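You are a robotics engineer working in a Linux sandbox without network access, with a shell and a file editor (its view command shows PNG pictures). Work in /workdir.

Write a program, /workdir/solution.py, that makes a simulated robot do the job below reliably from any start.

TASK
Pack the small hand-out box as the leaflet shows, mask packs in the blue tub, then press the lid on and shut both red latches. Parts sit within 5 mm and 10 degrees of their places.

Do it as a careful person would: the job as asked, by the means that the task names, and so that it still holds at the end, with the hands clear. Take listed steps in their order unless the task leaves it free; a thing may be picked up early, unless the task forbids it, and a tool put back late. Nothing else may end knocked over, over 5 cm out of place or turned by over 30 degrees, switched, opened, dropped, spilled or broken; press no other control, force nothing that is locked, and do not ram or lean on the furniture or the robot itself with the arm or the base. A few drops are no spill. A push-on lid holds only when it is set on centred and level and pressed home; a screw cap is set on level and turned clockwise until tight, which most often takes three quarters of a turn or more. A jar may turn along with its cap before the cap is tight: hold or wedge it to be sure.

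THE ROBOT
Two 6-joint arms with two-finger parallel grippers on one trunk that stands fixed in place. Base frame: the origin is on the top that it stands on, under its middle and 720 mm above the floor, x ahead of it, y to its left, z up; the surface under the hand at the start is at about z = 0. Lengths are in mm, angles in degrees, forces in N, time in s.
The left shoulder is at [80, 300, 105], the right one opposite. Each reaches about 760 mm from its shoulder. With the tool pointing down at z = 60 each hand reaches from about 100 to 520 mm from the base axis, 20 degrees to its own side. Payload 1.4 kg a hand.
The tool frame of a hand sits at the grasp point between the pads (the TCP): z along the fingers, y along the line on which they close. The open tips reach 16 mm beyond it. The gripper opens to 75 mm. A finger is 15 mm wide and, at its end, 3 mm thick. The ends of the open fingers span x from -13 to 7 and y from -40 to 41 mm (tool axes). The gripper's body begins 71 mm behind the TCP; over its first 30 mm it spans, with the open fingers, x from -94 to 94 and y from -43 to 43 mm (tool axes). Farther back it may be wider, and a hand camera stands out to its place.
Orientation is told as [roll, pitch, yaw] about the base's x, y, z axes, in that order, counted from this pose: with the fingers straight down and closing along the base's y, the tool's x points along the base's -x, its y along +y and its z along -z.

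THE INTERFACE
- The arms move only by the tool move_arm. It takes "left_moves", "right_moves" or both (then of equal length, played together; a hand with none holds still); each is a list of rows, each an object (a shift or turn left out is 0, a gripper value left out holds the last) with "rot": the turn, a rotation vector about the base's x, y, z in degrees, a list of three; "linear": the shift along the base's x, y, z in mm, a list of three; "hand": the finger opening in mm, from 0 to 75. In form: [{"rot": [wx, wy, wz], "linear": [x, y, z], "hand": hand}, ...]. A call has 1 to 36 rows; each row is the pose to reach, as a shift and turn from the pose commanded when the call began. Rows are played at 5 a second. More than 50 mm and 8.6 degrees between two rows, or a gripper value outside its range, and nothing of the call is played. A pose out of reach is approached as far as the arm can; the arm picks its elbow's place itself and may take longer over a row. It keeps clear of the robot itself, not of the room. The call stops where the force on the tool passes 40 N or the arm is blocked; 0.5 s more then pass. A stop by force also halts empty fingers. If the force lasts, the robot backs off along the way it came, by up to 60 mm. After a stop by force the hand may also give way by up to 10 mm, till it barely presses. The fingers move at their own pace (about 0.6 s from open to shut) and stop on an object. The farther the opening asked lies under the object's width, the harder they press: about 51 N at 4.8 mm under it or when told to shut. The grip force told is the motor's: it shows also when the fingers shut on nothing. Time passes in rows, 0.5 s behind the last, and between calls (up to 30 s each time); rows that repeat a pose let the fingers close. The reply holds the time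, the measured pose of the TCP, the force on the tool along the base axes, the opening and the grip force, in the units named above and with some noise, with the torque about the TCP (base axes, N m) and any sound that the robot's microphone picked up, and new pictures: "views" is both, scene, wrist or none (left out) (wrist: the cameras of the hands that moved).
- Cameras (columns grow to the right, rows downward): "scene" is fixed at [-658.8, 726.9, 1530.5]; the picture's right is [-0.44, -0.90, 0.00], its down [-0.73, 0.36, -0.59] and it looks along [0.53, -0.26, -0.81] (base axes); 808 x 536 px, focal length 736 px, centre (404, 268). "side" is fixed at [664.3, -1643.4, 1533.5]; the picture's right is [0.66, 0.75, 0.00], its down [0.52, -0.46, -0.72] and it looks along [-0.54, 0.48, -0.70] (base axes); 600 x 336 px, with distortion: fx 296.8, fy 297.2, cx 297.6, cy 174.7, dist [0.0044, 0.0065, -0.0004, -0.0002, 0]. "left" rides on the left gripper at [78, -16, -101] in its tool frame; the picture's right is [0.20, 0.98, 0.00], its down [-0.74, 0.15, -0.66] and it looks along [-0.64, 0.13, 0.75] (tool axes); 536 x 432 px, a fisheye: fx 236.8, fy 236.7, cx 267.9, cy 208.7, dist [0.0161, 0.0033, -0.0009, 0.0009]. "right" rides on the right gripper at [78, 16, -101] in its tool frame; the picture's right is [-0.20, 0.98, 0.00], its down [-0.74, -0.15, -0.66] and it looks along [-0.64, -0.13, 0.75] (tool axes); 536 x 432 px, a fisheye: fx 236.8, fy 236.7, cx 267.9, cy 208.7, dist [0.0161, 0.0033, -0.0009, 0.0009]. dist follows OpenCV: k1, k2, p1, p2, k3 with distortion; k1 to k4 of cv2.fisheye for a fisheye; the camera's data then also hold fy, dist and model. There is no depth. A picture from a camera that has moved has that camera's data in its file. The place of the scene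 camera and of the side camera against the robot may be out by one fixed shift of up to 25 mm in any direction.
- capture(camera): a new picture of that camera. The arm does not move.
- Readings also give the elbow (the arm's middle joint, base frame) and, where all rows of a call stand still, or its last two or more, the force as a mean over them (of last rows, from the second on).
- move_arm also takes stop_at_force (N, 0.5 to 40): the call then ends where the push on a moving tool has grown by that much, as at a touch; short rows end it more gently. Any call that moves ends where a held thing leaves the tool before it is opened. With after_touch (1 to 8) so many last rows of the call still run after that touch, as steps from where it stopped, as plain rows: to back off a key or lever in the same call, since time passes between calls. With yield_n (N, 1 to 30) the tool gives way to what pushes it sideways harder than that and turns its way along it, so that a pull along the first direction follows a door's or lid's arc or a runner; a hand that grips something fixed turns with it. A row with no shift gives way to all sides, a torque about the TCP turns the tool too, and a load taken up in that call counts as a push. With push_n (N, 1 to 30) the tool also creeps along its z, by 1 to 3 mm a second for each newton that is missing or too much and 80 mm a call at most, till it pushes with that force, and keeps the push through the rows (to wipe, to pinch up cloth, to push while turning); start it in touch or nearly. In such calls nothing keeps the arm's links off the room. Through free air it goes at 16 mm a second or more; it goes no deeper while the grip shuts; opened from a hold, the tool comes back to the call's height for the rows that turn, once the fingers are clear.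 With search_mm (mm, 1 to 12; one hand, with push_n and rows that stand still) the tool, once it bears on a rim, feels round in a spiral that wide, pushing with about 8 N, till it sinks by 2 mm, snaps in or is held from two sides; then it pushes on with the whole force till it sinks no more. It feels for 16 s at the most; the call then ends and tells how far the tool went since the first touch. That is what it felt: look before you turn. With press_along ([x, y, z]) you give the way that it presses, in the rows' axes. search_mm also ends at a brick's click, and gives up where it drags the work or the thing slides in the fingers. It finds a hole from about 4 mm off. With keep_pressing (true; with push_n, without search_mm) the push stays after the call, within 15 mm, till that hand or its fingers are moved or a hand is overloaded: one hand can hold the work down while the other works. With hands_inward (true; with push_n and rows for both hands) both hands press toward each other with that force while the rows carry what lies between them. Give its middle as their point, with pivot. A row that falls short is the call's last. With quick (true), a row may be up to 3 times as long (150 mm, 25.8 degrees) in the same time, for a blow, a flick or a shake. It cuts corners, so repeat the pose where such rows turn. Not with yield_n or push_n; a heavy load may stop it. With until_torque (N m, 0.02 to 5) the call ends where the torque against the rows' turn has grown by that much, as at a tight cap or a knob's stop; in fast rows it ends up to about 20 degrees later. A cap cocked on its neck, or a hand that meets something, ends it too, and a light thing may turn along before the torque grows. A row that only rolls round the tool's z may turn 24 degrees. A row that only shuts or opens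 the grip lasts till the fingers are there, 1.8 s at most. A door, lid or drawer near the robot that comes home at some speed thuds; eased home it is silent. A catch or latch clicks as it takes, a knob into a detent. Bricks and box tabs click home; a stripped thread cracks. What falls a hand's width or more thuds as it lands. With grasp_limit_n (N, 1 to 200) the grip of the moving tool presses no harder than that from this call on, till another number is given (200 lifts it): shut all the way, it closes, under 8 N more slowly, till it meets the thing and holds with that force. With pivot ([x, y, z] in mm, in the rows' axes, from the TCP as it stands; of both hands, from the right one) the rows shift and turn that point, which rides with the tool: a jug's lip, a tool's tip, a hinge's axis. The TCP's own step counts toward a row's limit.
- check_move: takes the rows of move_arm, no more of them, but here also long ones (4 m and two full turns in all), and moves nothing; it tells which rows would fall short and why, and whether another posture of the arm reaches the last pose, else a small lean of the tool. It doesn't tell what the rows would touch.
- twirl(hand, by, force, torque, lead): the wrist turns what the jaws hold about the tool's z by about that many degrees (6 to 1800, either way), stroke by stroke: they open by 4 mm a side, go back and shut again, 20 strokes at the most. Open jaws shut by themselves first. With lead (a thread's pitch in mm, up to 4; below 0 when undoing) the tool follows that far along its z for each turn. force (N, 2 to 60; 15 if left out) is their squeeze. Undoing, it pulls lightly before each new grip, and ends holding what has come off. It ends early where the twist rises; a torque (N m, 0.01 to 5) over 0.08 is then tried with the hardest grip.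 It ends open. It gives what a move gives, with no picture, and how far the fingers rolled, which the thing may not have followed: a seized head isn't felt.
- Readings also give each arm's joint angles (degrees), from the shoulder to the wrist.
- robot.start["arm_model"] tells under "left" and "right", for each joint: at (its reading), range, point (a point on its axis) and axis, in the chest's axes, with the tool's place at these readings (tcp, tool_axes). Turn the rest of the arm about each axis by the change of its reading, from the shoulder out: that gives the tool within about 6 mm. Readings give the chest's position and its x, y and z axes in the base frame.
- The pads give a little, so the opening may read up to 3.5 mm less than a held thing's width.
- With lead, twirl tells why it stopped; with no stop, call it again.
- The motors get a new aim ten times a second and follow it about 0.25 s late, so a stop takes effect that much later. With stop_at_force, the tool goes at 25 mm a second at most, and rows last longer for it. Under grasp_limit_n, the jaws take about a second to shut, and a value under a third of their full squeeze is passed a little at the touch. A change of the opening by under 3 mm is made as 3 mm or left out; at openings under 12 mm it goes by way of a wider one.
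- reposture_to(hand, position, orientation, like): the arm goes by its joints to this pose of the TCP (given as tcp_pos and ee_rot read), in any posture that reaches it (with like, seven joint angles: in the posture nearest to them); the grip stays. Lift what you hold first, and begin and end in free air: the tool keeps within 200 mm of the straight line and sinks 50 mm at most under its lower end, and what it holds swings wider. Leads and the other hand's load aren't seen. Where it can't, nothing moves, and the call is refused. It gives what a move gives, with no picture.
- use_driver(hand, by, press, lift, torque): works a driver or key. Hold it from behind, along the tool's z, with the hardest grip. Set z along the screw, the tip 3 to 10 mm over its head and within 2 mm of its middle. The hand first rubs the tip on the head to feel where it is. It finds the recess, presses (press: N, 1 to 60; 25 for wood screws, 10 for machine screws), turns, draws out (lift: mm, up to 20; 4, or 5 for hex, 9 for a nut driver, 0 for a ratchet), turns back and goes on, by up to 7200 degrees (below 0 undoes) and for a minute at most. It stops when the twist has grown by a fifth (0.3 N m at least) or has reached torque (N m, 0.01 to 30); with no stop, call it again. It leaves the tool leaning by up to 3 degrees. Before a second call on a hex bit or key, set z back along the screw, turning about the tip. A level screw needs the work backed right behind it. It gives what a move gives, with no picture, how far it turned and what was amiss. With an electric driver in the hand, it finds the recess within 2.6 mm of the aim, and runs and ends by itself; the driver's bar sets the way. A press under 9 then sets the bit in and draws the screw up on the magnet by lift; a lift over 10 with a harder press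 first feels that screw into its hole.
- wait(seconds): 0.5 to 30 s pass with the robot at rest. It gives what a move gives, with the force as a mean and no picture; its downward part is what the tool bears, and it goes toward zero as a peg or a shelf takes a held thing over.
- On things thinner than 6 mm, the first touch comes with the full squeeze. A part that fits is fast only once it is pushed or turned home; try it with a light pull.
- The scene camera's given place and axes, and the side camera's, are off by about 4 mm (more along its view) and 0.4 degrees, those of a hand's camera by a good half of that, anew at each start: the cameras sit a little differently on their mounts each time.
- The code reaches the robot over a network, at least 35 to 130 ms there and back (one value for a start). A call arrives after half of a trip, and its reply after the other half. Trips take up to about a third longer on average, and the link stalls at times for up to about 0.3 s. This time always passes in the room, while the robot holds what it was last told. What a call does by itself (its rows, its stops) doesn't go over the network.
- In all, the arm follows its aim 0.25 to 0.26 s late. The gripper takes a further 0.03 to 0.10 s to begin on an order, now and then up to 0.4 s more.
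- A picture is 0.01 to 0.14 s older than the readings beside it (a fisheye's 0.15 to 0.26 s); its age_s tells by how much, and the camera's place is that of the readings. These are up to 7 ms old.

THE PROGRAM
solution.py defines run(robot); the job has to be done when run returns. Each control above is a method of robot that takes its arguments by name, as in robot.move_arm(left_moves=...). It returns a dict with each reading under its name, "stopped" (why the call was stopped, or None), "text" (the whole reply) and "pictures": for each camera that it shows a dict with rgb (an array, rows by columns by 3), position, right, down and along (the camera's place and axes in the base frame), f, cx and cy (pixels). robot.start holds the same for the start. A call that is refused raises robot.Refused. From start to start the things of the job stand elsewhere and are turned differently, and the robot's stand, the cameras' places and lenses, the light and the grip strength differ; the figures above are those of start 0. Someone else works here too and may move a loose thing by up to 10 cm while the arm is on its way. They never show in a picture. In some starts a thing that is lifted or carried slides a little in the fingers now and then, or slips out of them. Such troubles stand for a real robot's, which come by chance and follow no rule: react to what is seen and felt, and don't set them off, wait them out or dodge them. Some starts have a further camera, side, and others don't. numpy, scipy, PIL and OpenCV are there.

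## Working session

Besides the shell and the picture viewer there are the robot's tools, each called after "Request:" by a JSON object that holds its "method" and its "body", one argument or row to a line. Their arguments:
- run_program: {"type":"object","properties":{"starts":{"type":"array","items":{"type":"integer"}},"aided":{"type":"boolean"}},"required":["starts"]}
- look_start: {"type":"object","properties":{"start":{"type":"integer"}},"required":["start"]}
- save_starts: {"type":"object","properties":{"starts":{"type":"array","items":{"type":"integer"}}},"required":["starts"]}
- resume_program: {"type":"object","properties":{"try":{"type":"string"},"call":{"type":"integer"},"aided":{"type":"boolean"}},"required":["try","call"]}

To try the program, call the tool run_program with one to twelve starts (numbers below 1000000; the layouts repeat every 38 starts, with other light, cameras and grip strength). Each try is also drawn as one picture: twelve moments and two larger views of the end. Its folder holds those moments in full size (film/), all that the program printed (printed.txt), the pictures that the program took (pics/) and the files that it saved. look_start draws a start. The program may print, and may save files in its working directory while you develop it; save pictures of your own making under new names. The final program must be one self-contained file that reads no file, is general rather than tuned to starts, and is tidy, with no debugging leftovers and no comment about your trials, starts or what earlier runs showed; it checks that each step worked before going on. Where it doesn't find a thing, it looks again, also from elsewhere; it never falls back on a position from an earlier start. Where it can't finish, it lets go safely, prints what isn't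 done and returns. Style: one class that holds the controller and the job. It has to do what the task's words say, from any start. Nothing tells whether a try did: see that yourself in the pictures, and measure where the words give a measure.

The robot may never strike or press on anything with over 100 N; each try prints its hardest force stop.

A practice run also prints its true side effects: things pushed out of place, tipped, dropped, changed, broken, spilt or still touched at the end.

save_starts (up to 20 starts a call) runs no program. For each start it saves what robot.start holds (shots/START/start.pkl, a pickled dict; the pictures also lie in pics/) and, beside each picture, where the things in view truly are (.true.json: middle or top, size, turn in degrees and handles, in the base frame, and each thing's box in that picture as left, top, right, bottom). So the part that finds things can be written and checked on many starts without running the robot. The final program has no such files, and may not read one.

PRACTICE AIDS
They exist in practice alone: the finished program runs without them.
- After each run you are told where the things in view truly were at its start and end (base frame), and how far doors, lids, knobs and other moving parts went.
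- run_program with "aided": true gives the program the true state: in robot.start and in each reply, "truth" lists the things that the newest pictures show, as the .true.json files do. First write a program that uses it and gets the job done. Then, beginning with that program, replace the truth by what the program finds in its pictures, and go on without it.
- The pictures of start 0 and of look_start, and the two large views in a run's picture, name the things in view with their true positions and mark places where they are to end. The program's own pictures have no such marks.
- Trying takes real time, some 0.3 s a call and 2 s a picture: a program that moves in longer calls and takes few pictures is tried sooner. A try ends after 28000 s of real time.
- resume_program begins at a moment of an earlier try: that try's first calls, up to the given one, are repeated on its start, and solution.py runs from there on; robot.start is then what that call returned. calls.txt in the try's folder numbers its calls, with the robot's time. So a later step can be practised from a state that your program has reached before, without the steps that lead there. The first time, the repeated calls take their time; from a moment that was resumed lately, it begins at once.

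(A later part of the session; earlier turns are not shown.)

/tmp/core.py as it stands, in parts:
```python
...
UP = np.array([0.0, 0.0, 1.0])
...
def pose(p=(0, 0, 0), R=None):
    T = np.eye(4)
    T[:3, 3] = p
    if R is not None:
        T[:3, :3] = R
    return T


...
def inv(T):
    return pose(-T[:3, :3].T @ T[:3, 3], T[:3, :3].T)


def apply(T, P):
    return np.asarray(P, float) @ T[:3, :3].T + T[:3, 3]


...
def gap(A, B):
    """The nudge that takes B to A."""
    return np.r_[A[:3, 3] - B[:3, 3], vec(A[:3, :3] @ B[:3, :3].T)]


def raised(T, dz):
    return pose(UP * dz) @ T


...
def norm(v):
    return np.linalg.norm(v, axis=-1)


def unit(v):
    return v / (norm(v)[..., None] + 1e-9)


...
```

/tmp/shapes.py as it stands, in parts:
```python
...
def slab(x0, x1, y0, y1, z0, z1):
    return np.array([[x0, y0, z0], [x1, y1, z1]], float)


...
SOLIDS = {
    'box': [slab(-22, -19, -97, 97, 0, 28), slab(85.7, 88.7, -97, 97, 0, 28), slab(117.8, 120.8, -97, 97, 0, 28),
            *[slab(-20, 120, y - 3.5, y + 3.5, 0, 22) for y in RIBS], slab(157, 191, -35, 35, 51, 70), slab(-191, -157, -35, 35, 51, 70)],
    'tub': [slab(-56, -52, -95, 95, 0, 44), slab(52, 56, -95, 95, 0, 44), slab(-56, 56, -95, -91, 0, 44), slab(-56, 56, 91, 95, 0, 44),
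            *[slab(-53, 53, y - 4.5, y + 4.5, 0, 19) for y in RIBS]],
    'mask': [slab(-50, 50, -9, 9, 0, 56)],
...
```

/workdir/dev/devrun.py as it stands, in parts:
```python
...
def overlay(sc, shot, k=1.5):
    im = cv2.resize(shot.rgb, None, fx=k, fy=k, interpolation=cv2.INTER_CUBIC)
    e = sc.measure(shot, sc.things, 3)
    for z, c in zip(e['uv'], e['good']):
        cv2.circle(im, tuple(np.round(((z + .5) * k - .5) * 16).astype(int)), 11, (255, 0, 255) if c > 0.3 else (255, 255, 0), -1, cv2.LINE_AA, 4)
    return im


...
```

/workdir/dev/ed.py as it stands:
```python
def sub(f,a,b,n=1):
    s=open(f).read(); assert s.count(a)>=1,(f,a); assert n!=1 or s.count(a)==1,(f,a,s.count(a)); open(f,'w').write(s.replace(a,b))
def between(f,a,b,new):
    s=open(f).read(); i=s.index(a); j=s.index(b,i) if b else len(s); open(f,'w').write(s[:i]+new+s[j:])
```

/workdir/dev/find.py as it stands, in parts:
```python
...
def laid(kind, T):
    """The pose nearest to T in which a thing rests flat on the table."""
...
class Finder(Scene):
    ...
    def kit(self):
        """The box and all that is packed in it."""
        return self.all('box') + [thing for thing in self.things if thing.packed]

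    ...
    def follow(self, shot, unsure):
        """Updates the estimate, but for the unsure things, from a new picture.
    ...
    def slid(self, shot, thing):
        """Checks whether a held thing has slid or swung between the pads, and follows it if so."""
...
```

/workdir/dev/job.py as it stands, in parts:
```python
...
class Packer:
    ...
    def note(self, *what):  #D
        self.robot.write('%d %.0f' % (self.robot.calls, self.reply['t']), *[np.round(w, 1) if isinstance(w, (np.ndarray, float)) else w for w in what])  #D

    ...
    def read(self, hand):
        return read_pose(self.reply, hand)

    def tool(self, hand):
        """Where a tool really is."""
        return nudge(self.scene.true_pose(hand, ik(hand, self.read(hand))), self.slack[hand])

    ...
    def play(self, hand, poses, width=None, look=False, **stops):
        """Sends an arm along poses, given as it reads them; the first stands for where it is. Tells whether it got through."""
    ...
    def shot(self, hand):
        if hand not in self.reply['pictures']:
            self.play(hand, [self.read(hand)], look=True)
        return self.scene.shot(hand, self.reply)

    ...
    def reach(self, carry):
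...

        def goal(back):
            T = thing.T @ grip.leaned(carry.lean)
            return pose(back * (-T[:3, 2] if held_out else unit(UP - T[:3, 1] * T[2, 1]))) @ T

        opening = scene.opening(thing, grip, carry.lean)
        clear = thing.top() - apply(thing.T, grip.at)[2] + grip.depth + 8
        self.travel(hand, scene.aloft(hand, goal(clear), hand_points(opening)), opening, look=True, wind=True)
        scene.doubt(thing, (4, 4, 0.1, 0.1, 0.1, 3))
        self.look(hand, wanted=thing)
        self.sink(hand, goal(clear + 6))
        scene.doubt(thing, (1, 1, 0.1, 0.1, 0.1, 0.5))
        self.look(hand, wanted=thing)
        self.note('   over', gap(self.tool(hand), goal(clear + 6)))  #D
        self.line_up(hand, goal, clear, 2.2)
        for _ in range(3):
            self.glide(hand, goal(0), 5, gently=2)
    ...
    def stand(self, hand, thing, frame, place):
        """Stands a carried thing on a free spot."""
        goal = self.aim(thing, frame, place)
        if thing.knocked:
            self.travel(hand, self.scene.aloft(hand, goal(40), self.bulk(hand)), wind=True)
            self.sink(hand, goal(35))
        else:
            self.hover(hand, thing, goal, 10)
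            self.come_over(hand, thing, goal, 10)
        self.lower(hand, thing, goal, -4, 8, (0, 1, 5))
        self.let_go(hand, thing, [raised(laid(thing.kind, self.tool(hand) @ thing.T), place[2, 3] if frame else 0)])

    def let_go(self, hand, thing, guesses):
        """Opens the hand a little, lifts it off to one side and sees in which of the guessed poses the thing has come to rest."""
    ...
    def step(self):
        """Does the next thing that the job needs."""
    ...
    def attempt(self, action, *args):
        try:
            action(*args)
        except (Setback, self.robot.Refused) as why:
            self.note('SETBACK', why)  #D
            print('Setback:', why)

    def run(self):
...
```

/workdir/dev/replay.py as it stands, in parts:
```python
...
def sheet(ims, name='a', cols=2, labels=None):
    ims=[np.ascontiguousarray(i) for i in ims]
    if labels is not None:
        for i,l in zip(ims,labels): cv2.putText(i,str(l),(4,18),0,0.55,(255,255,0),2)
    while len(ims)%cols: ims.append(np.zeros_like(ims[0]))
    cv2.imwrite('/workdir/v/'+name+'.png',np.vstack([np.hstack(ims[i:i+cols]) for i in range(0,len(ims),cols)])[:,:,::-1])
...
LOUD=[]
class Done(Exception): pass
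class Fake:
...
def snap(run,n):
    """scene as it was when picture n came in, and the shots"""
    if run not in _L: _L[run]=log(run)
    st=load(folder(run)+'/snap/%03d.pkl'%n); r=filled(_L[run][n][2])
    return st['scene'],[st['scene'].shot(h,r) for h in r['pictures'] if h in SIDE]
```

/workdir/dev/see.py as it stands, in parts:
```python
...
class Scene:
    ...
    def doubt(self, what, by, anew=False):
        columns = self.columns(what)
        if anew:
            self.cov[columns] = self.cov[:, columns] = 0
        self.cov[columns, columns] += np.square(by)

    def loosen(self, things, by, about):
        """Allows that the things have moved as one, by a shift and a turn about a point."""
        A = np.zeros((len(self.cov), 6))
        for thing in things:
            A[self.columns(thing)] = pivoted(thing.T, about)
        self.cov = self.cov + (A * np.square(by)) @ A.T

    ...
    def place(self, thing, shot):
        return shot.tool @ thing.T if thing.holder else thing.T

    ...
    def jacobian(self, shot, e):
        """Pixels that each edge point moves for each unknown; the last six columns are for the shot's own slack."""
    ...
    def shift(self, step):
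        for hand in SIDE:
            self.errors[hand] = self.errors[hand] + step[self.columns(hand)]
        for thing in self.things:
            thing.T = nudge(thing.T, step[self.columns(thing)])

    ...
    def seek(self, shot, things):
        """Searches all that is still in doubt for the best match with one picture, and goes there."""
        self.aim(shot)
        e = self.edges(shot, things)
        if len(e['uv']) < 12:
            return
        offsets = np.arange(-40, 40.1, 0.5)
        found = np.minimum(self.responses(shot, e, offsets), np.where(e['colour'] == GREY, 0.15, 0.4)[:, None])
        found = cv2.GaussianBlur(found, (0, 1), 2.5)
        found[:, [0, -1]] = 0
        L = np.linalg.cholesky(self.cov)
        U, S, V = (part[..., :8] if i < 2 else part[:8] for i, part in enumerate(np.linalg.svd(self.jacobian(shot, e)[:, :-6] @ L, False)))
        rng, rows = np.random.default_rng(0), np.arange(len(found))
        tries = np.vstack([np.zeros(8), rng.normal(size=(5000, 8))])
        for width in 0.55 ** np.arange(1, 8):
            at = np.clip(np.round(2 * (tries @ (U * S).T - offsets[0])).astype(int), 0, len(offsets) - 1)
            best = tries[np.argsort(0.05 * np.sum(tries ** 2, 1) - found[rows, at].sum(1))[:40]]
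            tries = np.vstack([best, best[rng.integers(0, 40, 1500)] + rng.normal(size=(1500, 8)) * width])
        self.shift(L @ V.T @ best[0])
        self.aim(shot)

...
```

```bash
cd /workdir/dev; cat > /tmp/e1.py <<'EOF'
from ed import *
sub('see.py', """        U, S, V = (part[..., :8] if i < 2 else part[:8] for i, part in enumerate(np.linalg.svd(self.jacobian(shot, e)[:, :-6] @ L, False)))
""", """        A = self.jacobian(shot, e)[:, :-6] @ L
        V = np.linalg.eigh(A.T @ A)[1][:, -8:]
""")
sub('see.py', "tries @ (U * S).T - offsets[0]", "tries @ (A @ V).T - offsets[0]")
sub('see.py', "self.shift(L @ V.T @ best[0])", "self.shift(L @ V @ best[0])")
sub('job.py', """        try:
            action(*args)
        except (Setback, self.robot.Refused) as why:
            self.note('SETBACK', why)  #D
""", """        \"\"\"Takes a step. Whatever ends it early, the job goes on from what is known then.\"\"\"
        try:
            action(*args)
        except Exception as why:
            self.note('SETBACK', why, '' if isinstance(why, Setback) else 'CRASH ' + __import__('traceback').format_exc())  #D
""")
sub('replay.py', "class Done(Exception)", "class Done(BaseException)")
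EOF
PYTHONPATH=. python3 /tmp/e1.py; cat devrun.py; cat t61.py; cat nt.sh; cat lk.py
```

```text
from job import *
import pickle, json, os, traceback, time
np.set_printoptions(precision=1, suppress=True, linewidth=200)


def overlay(sc, shot, k=1.5):
    im = cv2.resize(shot.rgb, None, fx=k, fy=k, interpolation=cv2.INTER_CUBIC)
    e = sc.measure(shot, sc.things, 3)
    for z, c in zip(e['uv'], e['good']):
        cv2.circle(im, tuple(np.round(((z + .5) * k - .5) * 16).astype(int)), 11, (255, 0, 255) if c > 0.3 else (255, 255, 0), -1, cv2.LINE_AA, 4)
    return im


class Logged:
    def __init__(self, robot, steps):
        self.robot, self.start, self.Refused, self.calls, self.steps = robot, robot.start, robot.Refused, 0, steps
        self.job, self.began, self.minutes = None, time.time(), json.load(open('/workdir/dev/conf.json')).get('minutes', 26)
        self.drops = json.load(open('/workdir/dev/conf.json')).get('drops', {})
        os.makedirs('ck', exist_ok=True)
        os.makedirs('snap', exist_ok=True)
        os.makedirs('look', exist_ok=True)

    def __getattr__(self, name):
        def call(**kw):
            if time.time() - self.began > 60 * self.minutes:
                raise RuntimeError('out of time')
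            self.inject(kw)
            r = getattr(self.robot, name)(**kw)
            self.calls += 1
            slim = dict(r, pictures={c: {k: v for k, v in p.items() if k != 'rgb'} for c, p in r['pictures'].items()})
            with open('log.pkl', 'ab') as f:
                pickle.dump((self.calls, name, kw, slim), f)
            if r['pictures'] and self.job:
                pickle.dump(dump(dict(self.job.__dict__, robot=None, reply=None)), open('snap/%03d.pkl' % self.calls, 'wb'))
            sound = [l for l in r['text'].split('\n') if not l.startswith(('left', 'right', 'chest', 'head', 't:', 'stopped'))]
            if sound:
                self.write(self.calls, 'TEXT', sound)
            return r
        return call

    def inject(self, kw):
        load = self.job and self.job.load()
        moves = load and load.grip and kw.get(load.holder + '_moves')
        if not moves or len(moves) < 14 or 'stop_at_force' in kw or not self.drops.get(load.kind):
            return
        n, share = self.drops[load.kind][0]
        if sum(t.packed for t in self.job.all(load.kind)) < n or not load.grip.by_top:
            return
        self.drops[load.kind].pop(0)
        share = np.random.default_rng().random() if share is None else share
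        r = int(share * (len(moves) - 7)) + 3
        del moves[r + 4:]
        moves[r]['hand'], moves[r + 2]['hand'] = min(75, load.grip.thickness + 10.0), 0.0
        self.write(self.calls, 'SETBACK injected', load.kind, r)

    def write(self, *what):
        with open('notes.txt', 'a') as f:
            print(*what, file=f)

    def checkpoint(self, job):
        if self.calls > 20 and job.missing()[:1] == [json.load(open('/workdir/dev/conf.json')).get('stop')]:
            raise RuntimeError('stop')
        pickle.dump(dump(dict(job.__dict__, robot=None)), open('ck/%03d.pkl' % self.calls, 'wb'))

    def found(self, job, shots):
        t = job.scene.things[-1]
        truth = [(u['centre'], u['yaw'], u['tilt']) for u in job.reply.get('truth') or [] if norm(u['centre'] - t.middle()) < 25]
        self.write(self.calls, 'FOUND', t.kind, t.middle().round(1), t.T[2, :3].round(2).tolist(), round(heading(t.T)), truth)
        cv2.imwrite('look/f%03d.jpg' % self.calls, np.hstack([overlay(job.scene, s) for s in shots[:3]])[:, :, ::-1])

    def looked(self, job, shot):
        truth, sc = job.reply.get('truth') or [], job.scene
        box = [t for t in truth if 'box' in t['name']]
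        held = job.held(shot.hand)
        if box and held and held.kind != 'lid' and job.all('box'):
            B = job.all('box')[0].T
            Bt = flat(*box[0]['centre'][:2], heading(B) + wrap(box[0]['yaw'] - heading(B), 180))
            T = inv(B) @ sc.place(held, shot)
            mid = apply(T, (0, 0, {'tub': 22, 'bottle': 33}.get(held.kind, 28)))
            t = min(truth, key=lambda t: norm(apply(inv(Bt), t['centre']) - mid))
            self.write('      ERR', held.kind, (mid - apply(inv(Bt), t['centre'])).round(1), round(wrap(heading(B @ T) - t['yaw'], 180), 1), 'tilt', round(np.degrees(np.arccos(min(1, T[2, 2])))), t['tilt'], 'box', gap(B, Bt)[[0, 1, 5]].round(1), 'eye', unit(apply(inv(B), shot.T[:3, 3]) - mid).round(1))
        cv2.imwrite('look/%03d.jpg' % self.calls, overlay(job.scene, shot)[:, :, ::-1])


def dump(state):
    import io
    f = io.BytesIO()
    p = pickle.Pickler(f)
    p.persistent_id = lambda o: o.__name__ if isinstance(o, type) and globals().get(o.__name__) is o and o.__module__ == Packer.__module__ or isinstance(o, type) and o in (Thing, Planner, Grip, Carry, Shot) else None
    p.dump(state)
    return f.getvalue()


def load(path):
    import io
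    u = pickle.Unpickler(io.BytesIO(pickle.load(open(path, 'rb'))))
    u.persistent_load = lambda name: globals()[name]
    state = u.load()
    for t in state['scene'].things:
        t.tries = getattr(t, 'tries', dict.fromkeys(SIDE, 0))
        t.marks, t.solids, t.clear_solids, t.bounds = MARKS[t.kind], SOLIDS[t.kind], CLEAR_SOLIDS.get(t.kind, []), BOUNDS[t.kind]
    state.setdefault('astray', False)
    state.setdefault('hindrances', 0)
    state['scene'].wall = getattr(state['scene'], 'wall', 900)
    if isinstance(state['last_seen'], dict): state['last_seen'] = next(iter(state['last_seen'].values()), None)
    for t in state['scene'].things:
        if t.grip and not hasattr(t.grip, 'up'): t.grip.up, t.grip.by_top = UP, True
    if isinstance(state['parked'], set): state['parked'] = dict.fromkeys(state['parked'], False)
    if len(state['scene'].things) > 1: state['home'] = None
    return state


def begin(robot, cls=None):
    conf = json.load(open('/workdir/dev/conf.json'))
    robot = Logged(robot, conf.get('steps', 60))
    global ORDER
    ORDER = conf.get('order', ORDER)
    SQUEEZE.update(conf.get('squeeze', {}))
    job = (cls or Packer).__new__(cls or Packer)
    if robot.start['t'] > 0.5:
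        path = '/workdir/runs/%s/ck/%03d.pkl' % tuple(conf['resume'])
        job.__dict__.update(load(path if os.path.exists(path) else path.replace('/ck/', '/snap/')), robot=robot, reply=robot.start)
        robot.calls = conf['resume'][1]
    else:
        job.__init__(robot)
    robot.job = job
    return job


def run(robot):
    try:
        begin(robot).run()
    except Exception as e:
        print('stop' if str(e) == 'stop' else traceback.format_exc())
from replay import *
import numpy.linalg as la
real=la.svd
def spy(a,*k,**kw):
    print('svd',a.shape,np.isfinite(a).all(),np.abs(a).max(), np.sort(np.abs(a[a!=0]))[:3])
    try: return real(a,*k,**kw)
    except Exception as e:
        print('FAIL'); np.save('/tmp/bad.npy',a); raise
np.linalg.svd=spy
np.set_printoptions(suppress=False)
sc,(shot,)=snap('040_start149',168)
sc.shaken()
print([(t.kind,t.packed,t.middle().round()) for t in sc.things])
w=[t for t in sc.all('wipes') if not t.packed][0]
print(np.isfinite(sc.cov).all(), np.linalg.eigvalsh(sc.cov)[[0,-1]])
print(sc.follow(shot,w))
#!/bin/bash
# brief notes of a run
grep -E "rests|====|SLID|SLIP|ASIDE|NOT SEEN|lid at|latch|swung|heard|stop|LOST|SETBACK|FOUND${2}" /workdir/runs/$1/notes.txt | grep -v -E "changed by as much|stops so far" | cut -c1-150
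from replay import *
run=sys.argv[1]; L=log(run); ims=[]; names=sys.argv[2].split(',')
for n in names:
    f=glob.glob(f'{folder(run)}/look/{int(n):03d}.jpg') if n[0]!='+' else []
    if f: im=cv2.imread(f[0])[:,:,::-1]
    else:
        im=cv2.resize(list(filled(L[int(n)][2])['pictures'].values())[0]['rgb'][:304],None,fx=1.5,fy=1.5,interpolation=cv2.INTER_CUBIC); im=(255*(im/255.)**0.7).astype(np.uint8)
    ims.append(im)
sheet(ims,labels=names)
```

```bash
cd /workdir/dev; bash nt.sh 040_start148 "|in hand|over|down" | sed -n '/^35[0-9] /,/^39[0-9] /p' | head -50; python3 lk.py 040_start148 363,371
```

```text
351 1100    over [ 0.9 -1.4  7.9  0.1 -0.6  0.8]
355 1113    in hand [ 0.2  0.  -0.8 -0.   0.3  0. ] 18.4 
356 1117    in hand [ 0.3  0.1 -0.9 -0.   0.6  0. ] 18.4 
356 1117    over [ 1.3  0.7 40.   0.   0.4 -0.4]
359 1123    down 14.0 [ 5.2  1.3 24.4  0.9 -1.1 -0.5]
360 1125    down 14.0 [ 5.4  1.3 24.4  0.7 -1.1 -0.5]
361 1128    in hand [-0.8 -0.8  9.1  0.4  6.7 -0.2] 18.4 SLID
362 1132    in hand [-0.1 -0.1  0.9  0.1  0.5 -0. ] 18.4 
363 1137    in hand [-4.3 -0.3  5.5  0.  -3.  -0. ] 18.4 SLID
363 1137    over [ 6.8  0.2 38.6  0.1 -2.8 -0.3]
366 1144    down 14.0 [-0.7 -1.2 16.7 -0.3 -0.   0.1]
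367 1145    down -4 [-0.4 -1.4 16.6 -0.2 -0.1  0.1]
368 1147    down -4 [ 0.5 -1.  16.9 -0.1 -0.2  0.1]
369 1150    in hand [ 5.3  0.1 -6.3 -0.   5.1  0. ] 18.4 SLID
370 1154    in hand [-0.1  0.   0.2 -0.   0.   0. ] 18.4 
371 1159    in hand [-7.6 -0.4  8.4  0.  -7.7 -0. ] 18.4 SLID
371 1159    over [12.3  2.2 39.6  1.2 -7.5 -0.1]
374 1166    down 14.0 [-1.2  0.2 15.5 -0.1  0.3  0.2]
375 1167    down -4 [-2.6 -2.2 15.4 -0.2  0.3  0.5]
376 1168    down -4 [-3.  -1.6 15.5 -0.2  0.2  0.8]
377 1172    in hand [ 7.7  0.3 -9.1 -0.1  7.2  0.1] 18.4 SLID
378 1175    in hand [ 0.5  0.1 -0.4 -0.   0.9  0. ] 18.4 
379 1181    in hand [-6.4 -0.3  8.5  0.  -5.4 -0. ] 18.4 SLID
379 1181    over [11.8  1.3 37.8  0.6 -5.2 -0. ]
382 1188    down 14.0 [-0.3 -5.9 16.1 -0.8  0.3  0.3]
383 1189    down -4 [ 1.3 -3.5 15.9 -0.7  0.3  0.3]
384 1191    down -4 [ 1.3 -3.6 15.8 -0.7  0.3  0.3]
385 1194    in hand [ 6.1  0.4 -8.  -0.2  5.1  0.1] 18.4 SLID
385 1194 SETBACK a bottle would not go in
388 1208    down -4 [ 0.7 -1.2 -4.1 -0.  -0.2 -0.2]
390 1211 rests [ 65.1 -69.8  -3.4] 1.2 False ([21], 0.8, 46)
```

View /workdir/v/a.png

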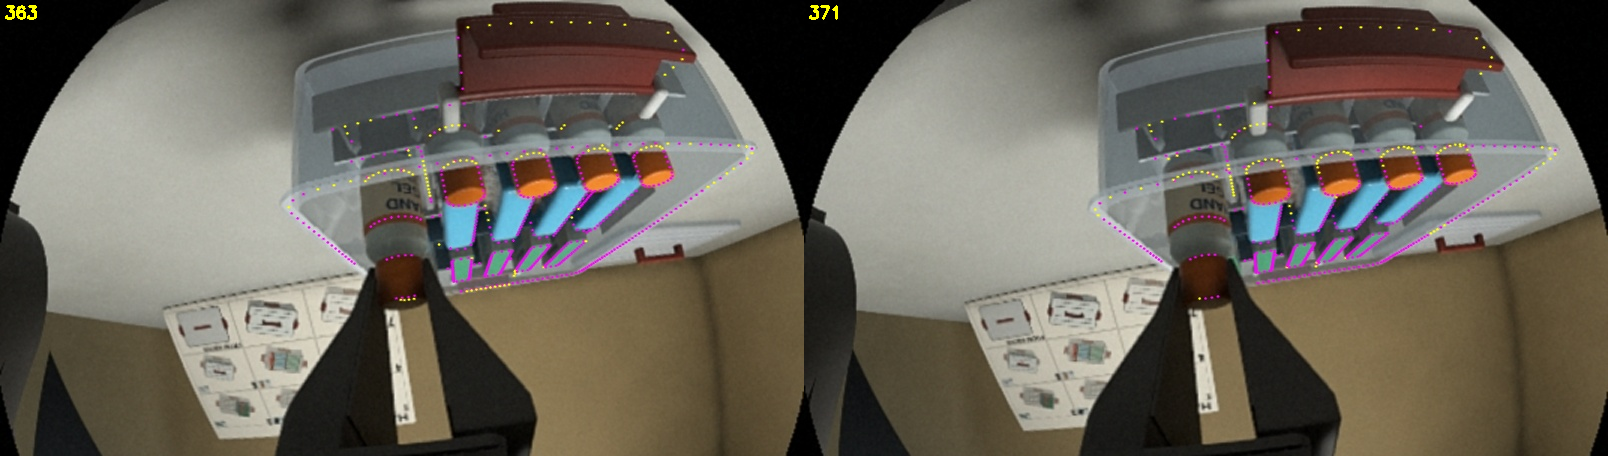

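```bash
cd /workdir/dev; cat > t70.py <<'EOF'
from replay import *
for run,ns in (('040_start148',(356,363,371,379)),):
    for n in ns:
        sc,(shot,)=snap(run,n)
        th=[t for t in sc.things if t.holder][0]; was=th.T
        t0=time.time()
        s=sc.slid(shot,th)
        if not s: sc.loosen([th],th.play(),apply(th.T,th.grip.at))
        sc.follow(shot,None)
        print(n,s,gap(th.T,was),shot.shares[th],shot.shares[sc.kit()[0]], round(time.time()-t0,2))
EOF
python3 t70.py
cat > /tmp/e2.py <<'EOF'
from ed import *
sub('shapes.py', """slab(157, 191, -35, 35, 51, 70), slab(-191, -157, -35, 35, 51, 70)],
""", """slab(157, 191, -35, 35, 51, 70), slab(-191, -157, -35, 35, 51, 70),
            *[slab(-149, 149, y, y + 5, 69, 74) for y in (-107, 102)], *[slab(x, x + 5, -107, 107, 69, 74) for x in (-149, 144)]],
""")
EOF
PYTHONPATH=. python3 /tmp/e2.py; python3 t70.py
```

```text
356 False [ 0.3  0.1 -0.9 -0.   0.6  0. ] (np.float64(0.8346385934617784), np.float64(41.582130332298505)) (np.float64(0.6568213246830055), np.float64(213.19546182540805)) 0.38
363 True [-2.7 -0.3  3.6  0.  -1.3 -0. ] (np.float64(0.6577067188084771), np.float64(43.08138282722673)) (np.float64(0.6017145998266207), np.float64(232.06171788646165)) 0.78
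371 True [-8.3 -0.4  9.   0.  -8.4 -0. ] (np.float64(0.7037037037037037), np.float64(39.31703364796935)) (np.float64(0.644740321580736), np.float64(230.74000569923857)) 0.8
379 True [-4.7 -0.2  6.5  0.  -3.8 -0. ] (np.float64(0.6419086434843964), np.float64(42.71823105641214)) (np.float64(0.7163229113278434), np.float64(233.2865431672058)) 0.79
356 False [ 0.3  0.1 -0.9 -0.   0.6  0. ] (np.float64(0.8291283807268849), np.float64(39.923530674587674)) (np.float64(0.6538036861755605), np.float64(209.4858355052247)) 0.39
363 True [-4.2 -0.4  4.9  0.  -3.5 -0. ] (np.float64(0.95), np.float64(30.057386277454732)) (np.float64(0.6165574140707396), np.float64(233.11230403227756)) 0.81
371 True [-4.5 -0.3  5.8  0.  -3.9 -0. ] (np.float64(0.9672603370344742), np.float64(28.451479172257045)) (np.float64(0.6589399942515186), np.float64(224.43841783226614)) 0.79
379 True [-5.3 -0.3  6.9  0.  -4.6 -0. ] (np.float64(0.9369718172779091), np.float64(29.879784853941544)) (np.float64(0.7164718641212975), np.float64(227.7564302248449)) 0.79
```

```bash
cd /workdir/dev; cat > t71.py <<'EOF'
from replay import *
ims=[];names=[]
for n in (356,361,362,363,369,370,371,377):
    sc,(shot,)=snap('040_start148',n)
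    th=[t for t in sc.things if t.holder][0]; was=th.T
    s=sc.slid(shot,th)
    if not s: sc.loosen([th],th.play(),apply(th.T,th.grip.at))
    sc.follow(shot,None)
    print(n,s,gap(th.T,inv(th.grip.G)),apply(th.T,th.grip.at),shot.shares[th], th.grip.tilt)
    im=overlay(sc,shot,3); ims.append(im[250:680,560:960]); names.append(n)
sheet(ims,cols=4,labels=names)
EOF
python3 t71.py
```

```text
356 False [ 0.5  0.1 -1.4 -0.1  0.9  0. ] [-0.2  0.   6.1] (np.float64(0.8291283807268849), np.float64(39.923530674587674)) -35
361 True [ 0.1 -0.6  8.3  0.3  9.6 -0.2] [-7.3 -0.3 21.6] (np.float64(0.9199500284851501), np.float64(40.97482367888016)) -35
362 False [-0.3 -0.8  8.5  0.4  8.1 -0.2] [-6.7 -0.4 20.6] (np.float64(0.944564410886089), np.float64(44.1314517786924)) -35
363 True [-4.6 -1.2 13.5  0.4  4.6 -0.2] [-8.3 -0.7 23.3] (np.float64(0.95), np.float64(30.057386277454732)) -35
369 True [ 0.9 -1.1  7.4  0.4 10.8 -0.2] [-7.4 -0.6 21.4] (np.float64(0.9098272851042156), np.float64(44.15688327486617)) -35
370 False [ 0.3 -1.   8.2  0.3 10.  -0.2] [-7.5 -0.6 21.7] (np.float64(0.9431174965982381), np.float64(43.99378870165486)) -35
371 True [-4.1 -1.3 13.7  0.4  6.3 -0.2] [-9.1 -0.9 24.7] (np.float64(0.9672603370344742), np.float64(28.451479172257045)) -35
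377 True [ 0.6 -1.1  7.2  0.2  9.8 -0.1] [-7.  -0.9 20.6] (np.float64(0.9193114273520658), np.float64(44.30966674239575)) -35
```

View /workdir/v/a.png

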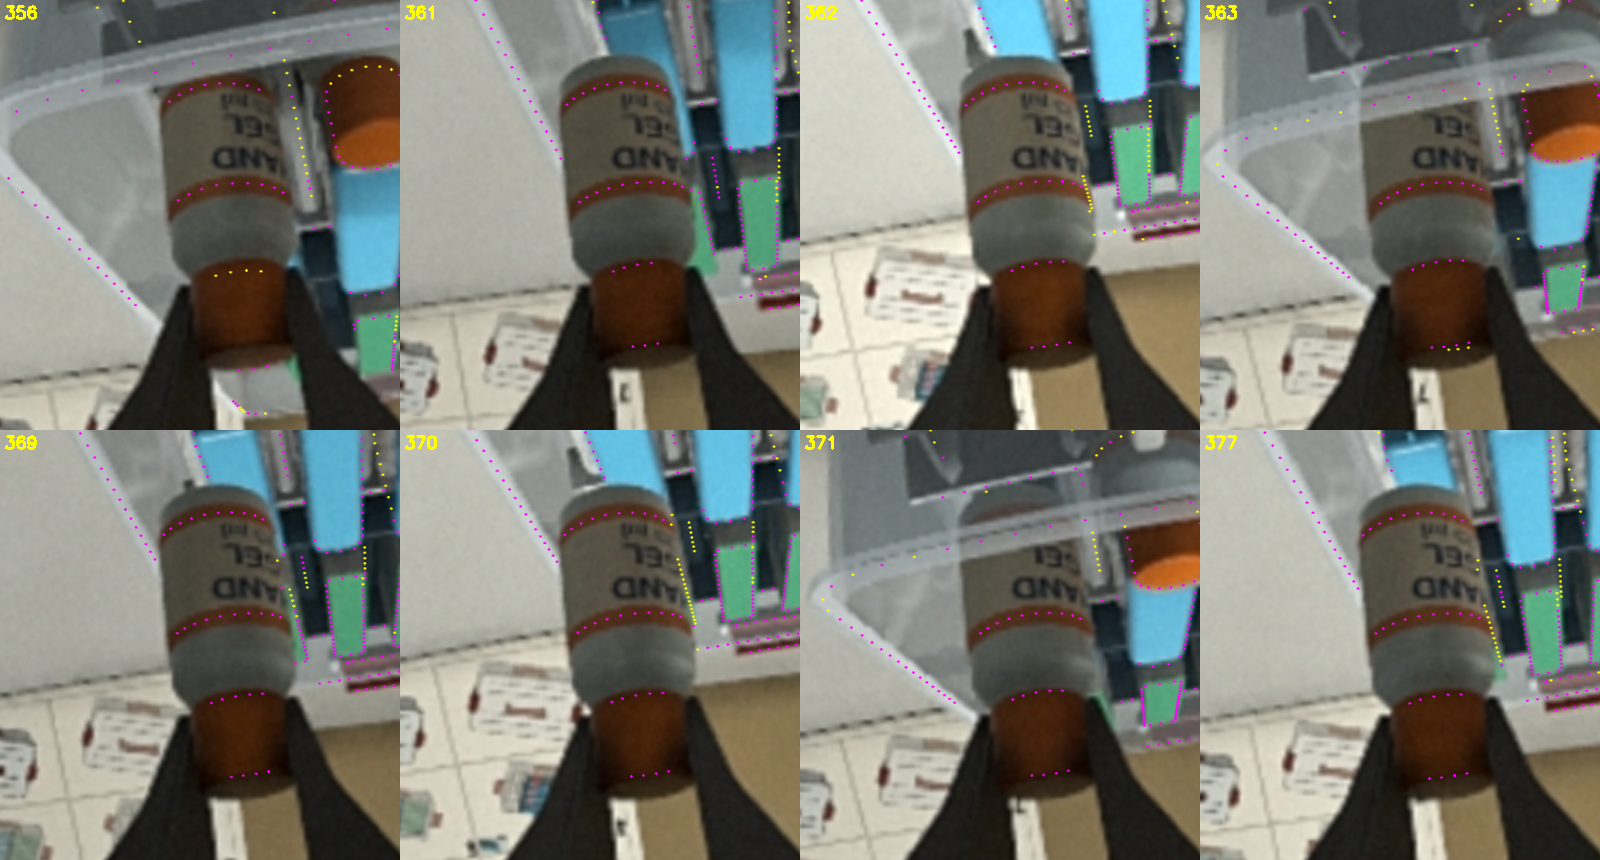

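```bash
cd /workdir/dev; cat > t72.py <<'EOF'
from replay import *
import re, shapes
full=list(SOLIDS['box']); res={}
for f in sorted(glob.glob('/workdir/runs/040_start*'))[int(sys.argv[1])::2]:
    run=os.path.basename(f); txt=open(f+'/notes.txt').read()
    for n in re.findall(r'(\d+) \d+    in hand.*\n\d+ \d+    over',txt):
        n=int(n); out=[]
        for solids in (full[:-4],full):
            SOLIDS['box']=solids
            sc,(shot,)=snap(run,n)
            th=[t for t in sc.things if t.holder][0]; was=th.T
            if th.kind in('lid','tub'): break
            s=sc.slid(shot,th)
            if not s: sc.loosen([th],th.play(),apply(th.T,th.grip.at))
            sc.follow(shot,None)
            g=gap(shot.tool@th.T,shot.tool@was)
            out.append(np.r_[norm(g[:2]),abs(g[2]),norm(g[3:]),shot.shares.get(th,(0,0))[0],shot.shares.get(sc.kit()[0],(0,0))[0]])
        if out: res.setdefault(th.kind,[]).append(out)
np.set_printoptions(precision=2)
for k,v in res.items():
    v=np.array(v); print(k,len(v),'mean',v.mean(0)[0],v.mean(0)[1],'max',v.max(0)[0,:3],v.max(0)[1,:3])
EOF
(python3 t72.py 0 > /tmp/o0 2>&1 &  python3 t72.py 1 > /tmp/o1 2>&1; wait); cat /tmp/o0 /tmp/o1
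```

```text
mask 25 mean [0.22 0.23 0.19 0.96 0.84] [0.24 0.19 0.2  0.97 0.85] max [0.56 0.71 0.85] [0.61 0.61 0.8 ]
wipes 25 mean [0.39 0.53 0.35 0.6  0.72] [0.41 0.66 0.38 0.6  0.72] max [1.29 1.3  0.94] [1.32 1.96 1.17]
bottle 20 mean [0.36 0.35 0.2  0.8  0.68] [0.28 0.29 0.19 0.79 0.7 ] max [2.05 1.87 0.57] [1.03 1.08 0.63]
mask 30 mean [1.12 1.65 2.02 0.95 0.8 ] [1.11 1.64 2.   0.95 0.82] max [22.8  35.02 49.98] [22.96 34.39 49.74]
wipes 26 mean [0.36 0.86 0.38 0.75 0.77] [0.37 0.85 0.39 0.75 0.78] max [ 2.64 10.03  2.85] [ 2.64 10.03  2.85]
bottle 34 mean [1.16 0.61 0.58 0.79 0.72] [0.95 0.46 0.52 0.81 0.73] max [12.2   3.    8.39] [8.6  2.08 4.63]
```

```bash
cd /workdir/dev; cat > /tmp/e3.py <<'EOF'
from ed import *
sub('job.py', """        self.let_go(hand, thing, [raised(laid(thing.kind, self.tool(hand) @ thing.T), place[2, 3] if frame else 0)])
""", """        rest = raised(laid(thing.kind, self.tool(hand) @ thing.T), place[2, 3] if frame else 0)
        along = unit(np.cross(UP, self.tool(hand)[:3, 1]))
        self.let_go(hand, thing, [rest] + [pose(shift * along) @ rest for shift in (-10, 10, -20, 20) if thing.knocked])
""")
sub('job.py', "scene.doubt(thing, (4, 4, 0.1, 0.1, 0.1, 3))", "scene.doubt(thing, (8, 8, 0.1, 0.1, 0.1, 3))")
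EOF
PYTHONPATH=. python3 /tmp/e3.py; cat core.py; bash nt.sh 040_start152 | tail -60; ls /workdir/runs/040_start152
```

```text
import re
from collections import Counter

import cv2
import numpy as np
from scipy.spatial import ConvexHull
from scipy.spatial.transform import Rotation

# ---------------------------------------------------------------- poses (mm, degrees)

DOWN = np.diag([-1.0, 1.0, -1.0])
UP = np.array([0.0, 0.0, 1.0])


def rx(a):
    c, s = np.cos(np.radians(a)), np.sin(np.radians(a))
    return np.array([[1, 0, 0], [0, c, -s], [0, s, c]])


def ry(a):
    c, s = np.cos(np.radians(a)), np.sin(np.radians(a))
    return np.array([[c, 0, s], [0, 1, 0], [-s, 0, c]])


def rz(a):
    c, s = np.cos(np.radians(a)), np.sin(np.radians(a))
    return np.array([[c, -s, 0], [s, c, 0], [0, 0, 1]])


def rotv(v):
    return cv2.Rodrigues(np.radians(np.asarray(v, float)))[0]


def vec(R):
    return np.degrees(Rotation.from_matrix(R).as_rotvec())


def pose(p=(0, 0, 0), R=None):
    T = np.eye(4)
    T[:3, 3] = p
    if R is not None:
        T[:3, :3] = R
    return T


def flat(x, y, yaw, z=0.0):
    return pose((x, y, z), rz(yaw))


def inv(T):
    return pose(-T[:3, :3].T @ T[:3, 3], T[:3, :3].T)


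def apply(T, P):
    return np.asarray(P, float) @ T[:3, :3].T + T[:3, 3]


def carried(Ts, points):
    """Where the points are at each of many poses."""
    return np.swapaxes(Ts[:, :3, :3] @ points[:, :3].T, 1, 2) + Ts[:, None, :3, 3]


def nudge(T, d):
    """T shifted by d[:3] and turned about its own origin by d[3:], along the outer axes."""
    return pose(T[:3, 3] + d[:3], rotv(d[3:]) @ T[:3, :3])


def gap(A, B):
    """The nudge that takes B to A."""
    return np.r_[A[:3, 3] - B[:3, 3], vec(A[:3, :3] @ B[:3, :3].T)]


def raised(T, dz):
    return pose(UP * dz) @ T


def heading(T):
    return np.degrees(np.arctan2(T[1, 0], T[0, 0]))


def wrap(a, period=360.0):
    return (a + period / 2) % period - period / 2


def norm(v):
    return np.linalg.norm(v, axis=-1)


def unit(v):
    return v / (norm(v)[..., None] + 1e-9)


# ---------------------------------------------------------------- the arms

SIDE = {'left': 1.0, 'right': -1.0}
LOW = np.array([-148.0, -88, 28, -88, 2, -118])
HIGH = np.array([173.0, 118, 175, 88, 178, 118])
UPPER, FORE, WRIST, HAND, CRANK = 264.0, (245.0, 60.0), 74.0, 166.3, 44.0


def shoulder(hand):
    return np.array([60.0, 300 * SIDE[hand], 105.0])


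def chain(hand, q):
    """Joint points, joint axes and the tool's pose at the joint angles q."""
    s = SIDE[hand]
    R1 = rz(-s * q[0])
    R2, R3, R4 = R1 @ ry(q[1]), R1 @ ry(q[1] + q[2] - 90), R1 @ ry(q[1] + q[2] + q[3] - 180)
    R5 = R4 @ rx(s * (q[4] - 90))
    R = R5 @ rz(s * q[5]) @ DOWN
    p1 = shoulder(hand)
    p2 = p1 + R1[:, 0] * 20
    p3 = p2 + R2[:, 2] * UPPER
    p4 = p3 + R3[:, 0] * FORE[0] + R3[:, 2] * FORE[1]
    p5 = p4 - R4[:, 2] * WRIST
    axes = [-s * UP, R1[:, 1], R1[:, 1], R1[:, 1], s * R4[:, 0], s * R5[:, 2]]
    return np.array([p1, p2, p3, p4, p5, p5]), np.array(axes), pose(p5 + R[:, 2] * HAND + R[:, 0] * CRANK, R)


def fk(hand, q):
    return chain(hand, q)[2]


def ik(hand, T):
    """Joint angles for one or many tool poses, elbow up. Beyond the arm's length the elbow comes out straight."""
    s, R = SIDE[hand], T[..., :3, :3]
    x, y, z = np.moveaxis(T[..., :3, 3] - R[..., 2] * HAND - R[..., 0] * CRANK - shoulder(hand), -1, 0)
    yaw, M = np.arctan2(y, x), R * np.diag(DOWN)
    ahead = np.cos(yaw) * M[..., 0, 2] + np.sin(yaw) * M[..., 1, 2]
    across = np.cos(yaw)[..., None] * M[..., 1, :] - np.sin(yaw)[..., None] * M[..., 0, :]
    pitch = np.arctan2(ahead, M[..., 2, 2])
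    r, z = np.hypot(x, y) - 20 + WRIST * np.sin(pitch), z + WRIST * np.cos(pitch)
    d, f = np.hypot(r, z), np.hypot(*FORE)
    lean = np.arctan2(r, z) - np.arccos(np.clip((UPPER ** 2 + d * d - f * f) / (2 * UPPER * d), -1, 1))
    fore = np.arctan2(FORE[1], FORE[0]) - np.arctan2(z - UPPER * np.cos(lean), r - UPPER * np.sin(lean))
    roll, turn = np.arcsin(np.clip(-across[..., 2], -1, 1)), np.arctan2(across[..., 0], across[..., 1])
    return np.degrees(np.stack([-s * yaw, lean, fore - lean, pitch - fore, s * roll, s * turn], -1)) + (0, 0, 90, 90, 90, 0)


def margin(q):
    """Degrees left to the nearest end of a joint's range."""
    return np.minimum(q - LOW, HIGH - q).min(-1)


def polar(hand, out, r, z, pitch=0.0, turn=0.0):
    """A tool pose told from an arm's foot: bearing and turn count outward, pitch counts inward."""
    s = SIDE[hand]
    R = rz(s * out)
    return pose(shoulder(hand) * (1, 1, 0) + R[:, 0] * r + UP * z, R @ ry(pitch) @ rz(s * turn) @ DOWN)


def read_pose(reply, hand):
    R = Rotation.from_euler('xyz', reply[hand + '_ee_rot'], degrees=True).as_matrix()
    return pose(reply[hand + '_tcp_pos'], R @ DOWN)


def other(hand):
    return 'left' if hand == 'right' else 'right'
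297 903 ==== bottle left 6.7 lean 0 at [ 0.  0. 58.] [168.4 423.7] -> [103.2  68.    4. ] 
309 943    in hand [-10.3   0.2  -7.5  -0.  -14.5  -0. ] 18.4 SLID
309 943 SETBACK a bottle would not go in
317 968 rests [-16.8 114.9  -3.6] 0.5 False ([14], 0.9, 27)
317 968 ==== bottle left 8.9 lean 0 at [ 0.  0. 58.] [216.8 418.5] -> [103.2  68.    4. ] 
329 1002 rests [-0.1 -0.   0.2] 0.5 True ([18], 0.92, 33)
329 1002 ==== lid left 3.8 lean 0 at [ 0.  0. 31.] [604.6 598.7] -> [ 0.  -0.  70.2] 
343 1047    lid at 0 [ 5.  -4.3  8.8 -1.4 -1.6 -0.7]
344 1051    lid at 6 [ 6.8 -9.5  7.9 -3.  -1.1 -0.7]
345 1055    lid at 11 [  7.8 -13.2   6.6  -4.   -1.4  -0.5]
348 1070    in hand [ 1.1  0.3 -3.5  1.2  7.1  0.4] 17.8 SLID
353 1081    lid at 0 [ 6.2 -2.4 10.6 -1.1 -1.7 -0.5]
354 1085 stop stopped in row 18 (left hand): the arm was blocked; the commanded pose is now the mea [ 3.2 -2.7  2.2  0.4 -2.6 -0.1] [3.3, 2.1, 0.6]
354 1085    lid at 6 [10.7 -4.8  8.6 -0.7 -4.3 -0.6]
355 1090    lid at 11 [14.2 -6.9  6.9 -1.2 -4.7 -0. ]
355 1090 SETBACK a lid would not go in
363 1116 rests [255.2 224.3 -69.3] 72.8 False ([119], 0.85, 248)
363 1116 ==== lid left 4.7 lean 0 at [ 0.  0. 31.] [491.7 423. ] -> [ 0.   0.  70.2] 
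377 1157    lid at 0 [ 5.3 -3.3  7.7 -0.9 -1.3 -0.1]
378 1161    lid at 6 [ 5.7 -6.3  6.1 -1.7 -1.6 -0.7]
379 1166    lid at 11 [  7.5 -11.6   3.5  -3.   -1.6  -0.4]
396 1204    lid at 0 [ 6.9 -4.   8.  -1.3 -2.  -0.4]
397 1208    lid at 6 [ 8.8 -9.3  6.9 -2.4 -2.2 -0.8]
398 1213    lid at 11 [  8.7 -13.3   4.7  -3.6  -2.5  -1.1]
406 1226 SETBACK a lid would not go in
412 1249 rests [294.  141.4 -68.6] 72.4 False ([146], 0.88, 300)
412 1249 ==== lid left 6.3 lean 0 at [ 0.  0. 31.] [530.3 342. ] -> [ 0.  -0.  70.2] 
425 1288    lid at 0 [ 8.3 -2.9  7.9 -0.7 -1.7 -1.3]
426 1292    lid at 6 [ 9.3 -3.3  6.6 -0.8 -1.9 -1.7]
427 1296    lid at 11 [10.8 -7.   3.1 -1.8 -1.9 -1.4]
444 1334    lid at 0 [ 7.8 -3.1  8.3 -0.9 -2.1 -0.7]
445 1338    lid at 6 [ 8.5 -5.1  7.  -1.  -2.  -1.1]
446 1343    lid at 11 [10.3 -8.7  3.5 -2.  -2.1 -0.9]
454 1356 SETBACK a lid would not go in
455 1361 look [-0.  0. -0.  0. -0. -0.] bo0.08/77 li*0.74/480 ma0.00/23 wi0.23/28 bo0.03/39 LOST
455 1361 SETBACK the box is not where it was
460 1390    in hand [ 2.1  1.  -1.7 -1.8  5.3 -0.2] 17.6 SLID
465 1406 rests [  7.6 384.3 -68.5] 23.4 False ([151], 0.88, 328)
465 1406 ==== lid left 6.7 lean 0 at [ 0.  0. 31.] [209.6 545.7] -> [ 0.  -0.  70.2] 
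476 1441    lid at 0 [ 1.2 -1.5  8.8 -0.4 -0.6  0.2]
477 1445    lid at 6 [ 1.9 -0.3  7.7  0.  -0.6  0.5]
478 1450    lid at 11 [-0.2 -2.3  1.  -0.2  0.2  0.7]
484 1459 rests [-4.1 -1.9 -1.1] 0.6 True ([177], 0.89, 337)
484 1459 ==== latch left [255.1 326. ]
486 1466 latch -14.0 [ 0.  3. -0.] 1.0
492 1481    swung 36.0 [-4.8 -1.9  5.2] [2.3 3.8 1.4]
494 1486 latch 50.5 [-1.5  0.   0. ] 0.9
494 1486 ==== latch right [157.7   3.6]
496 1495 latch -12.0 [-3.  5.  0.] 0.9
502 1509    swung 38.6 [ 3.5  0.7 -4.8] [-2.6 -5.6 -2.4]
504 1514 latch 78.0 [1.  2.5 0. ] 0.9
511 1527 latch 88.5 [0.5 1.  0. ] 0.9
511 1527 ==== latch left [249.3 317.4]
513 1534 latch 82.0 [13.5  3.  -0. ] 0.9
514 1538 latch 51.5 [-1.5  2.  -0. ] 0.9
514 1538 ==== latch left [246.3 323.1]
515 1542 latch 51.5 [ 1.  1. -0.] 1.0
521 1556    swung 36.0 [ 2.9 -1.9 -1.5] [0.1 4.3 1. ]
523 1561 latch 80.0 [ 0.  2. -0.] 0.9
532 1577 latch 89.5 [0.  0.5 0. ] 0.9
calls.txt
ck
film
film.png
log.pkl
look
notes.txt
pics
printed.txt
snap
solution.py
```

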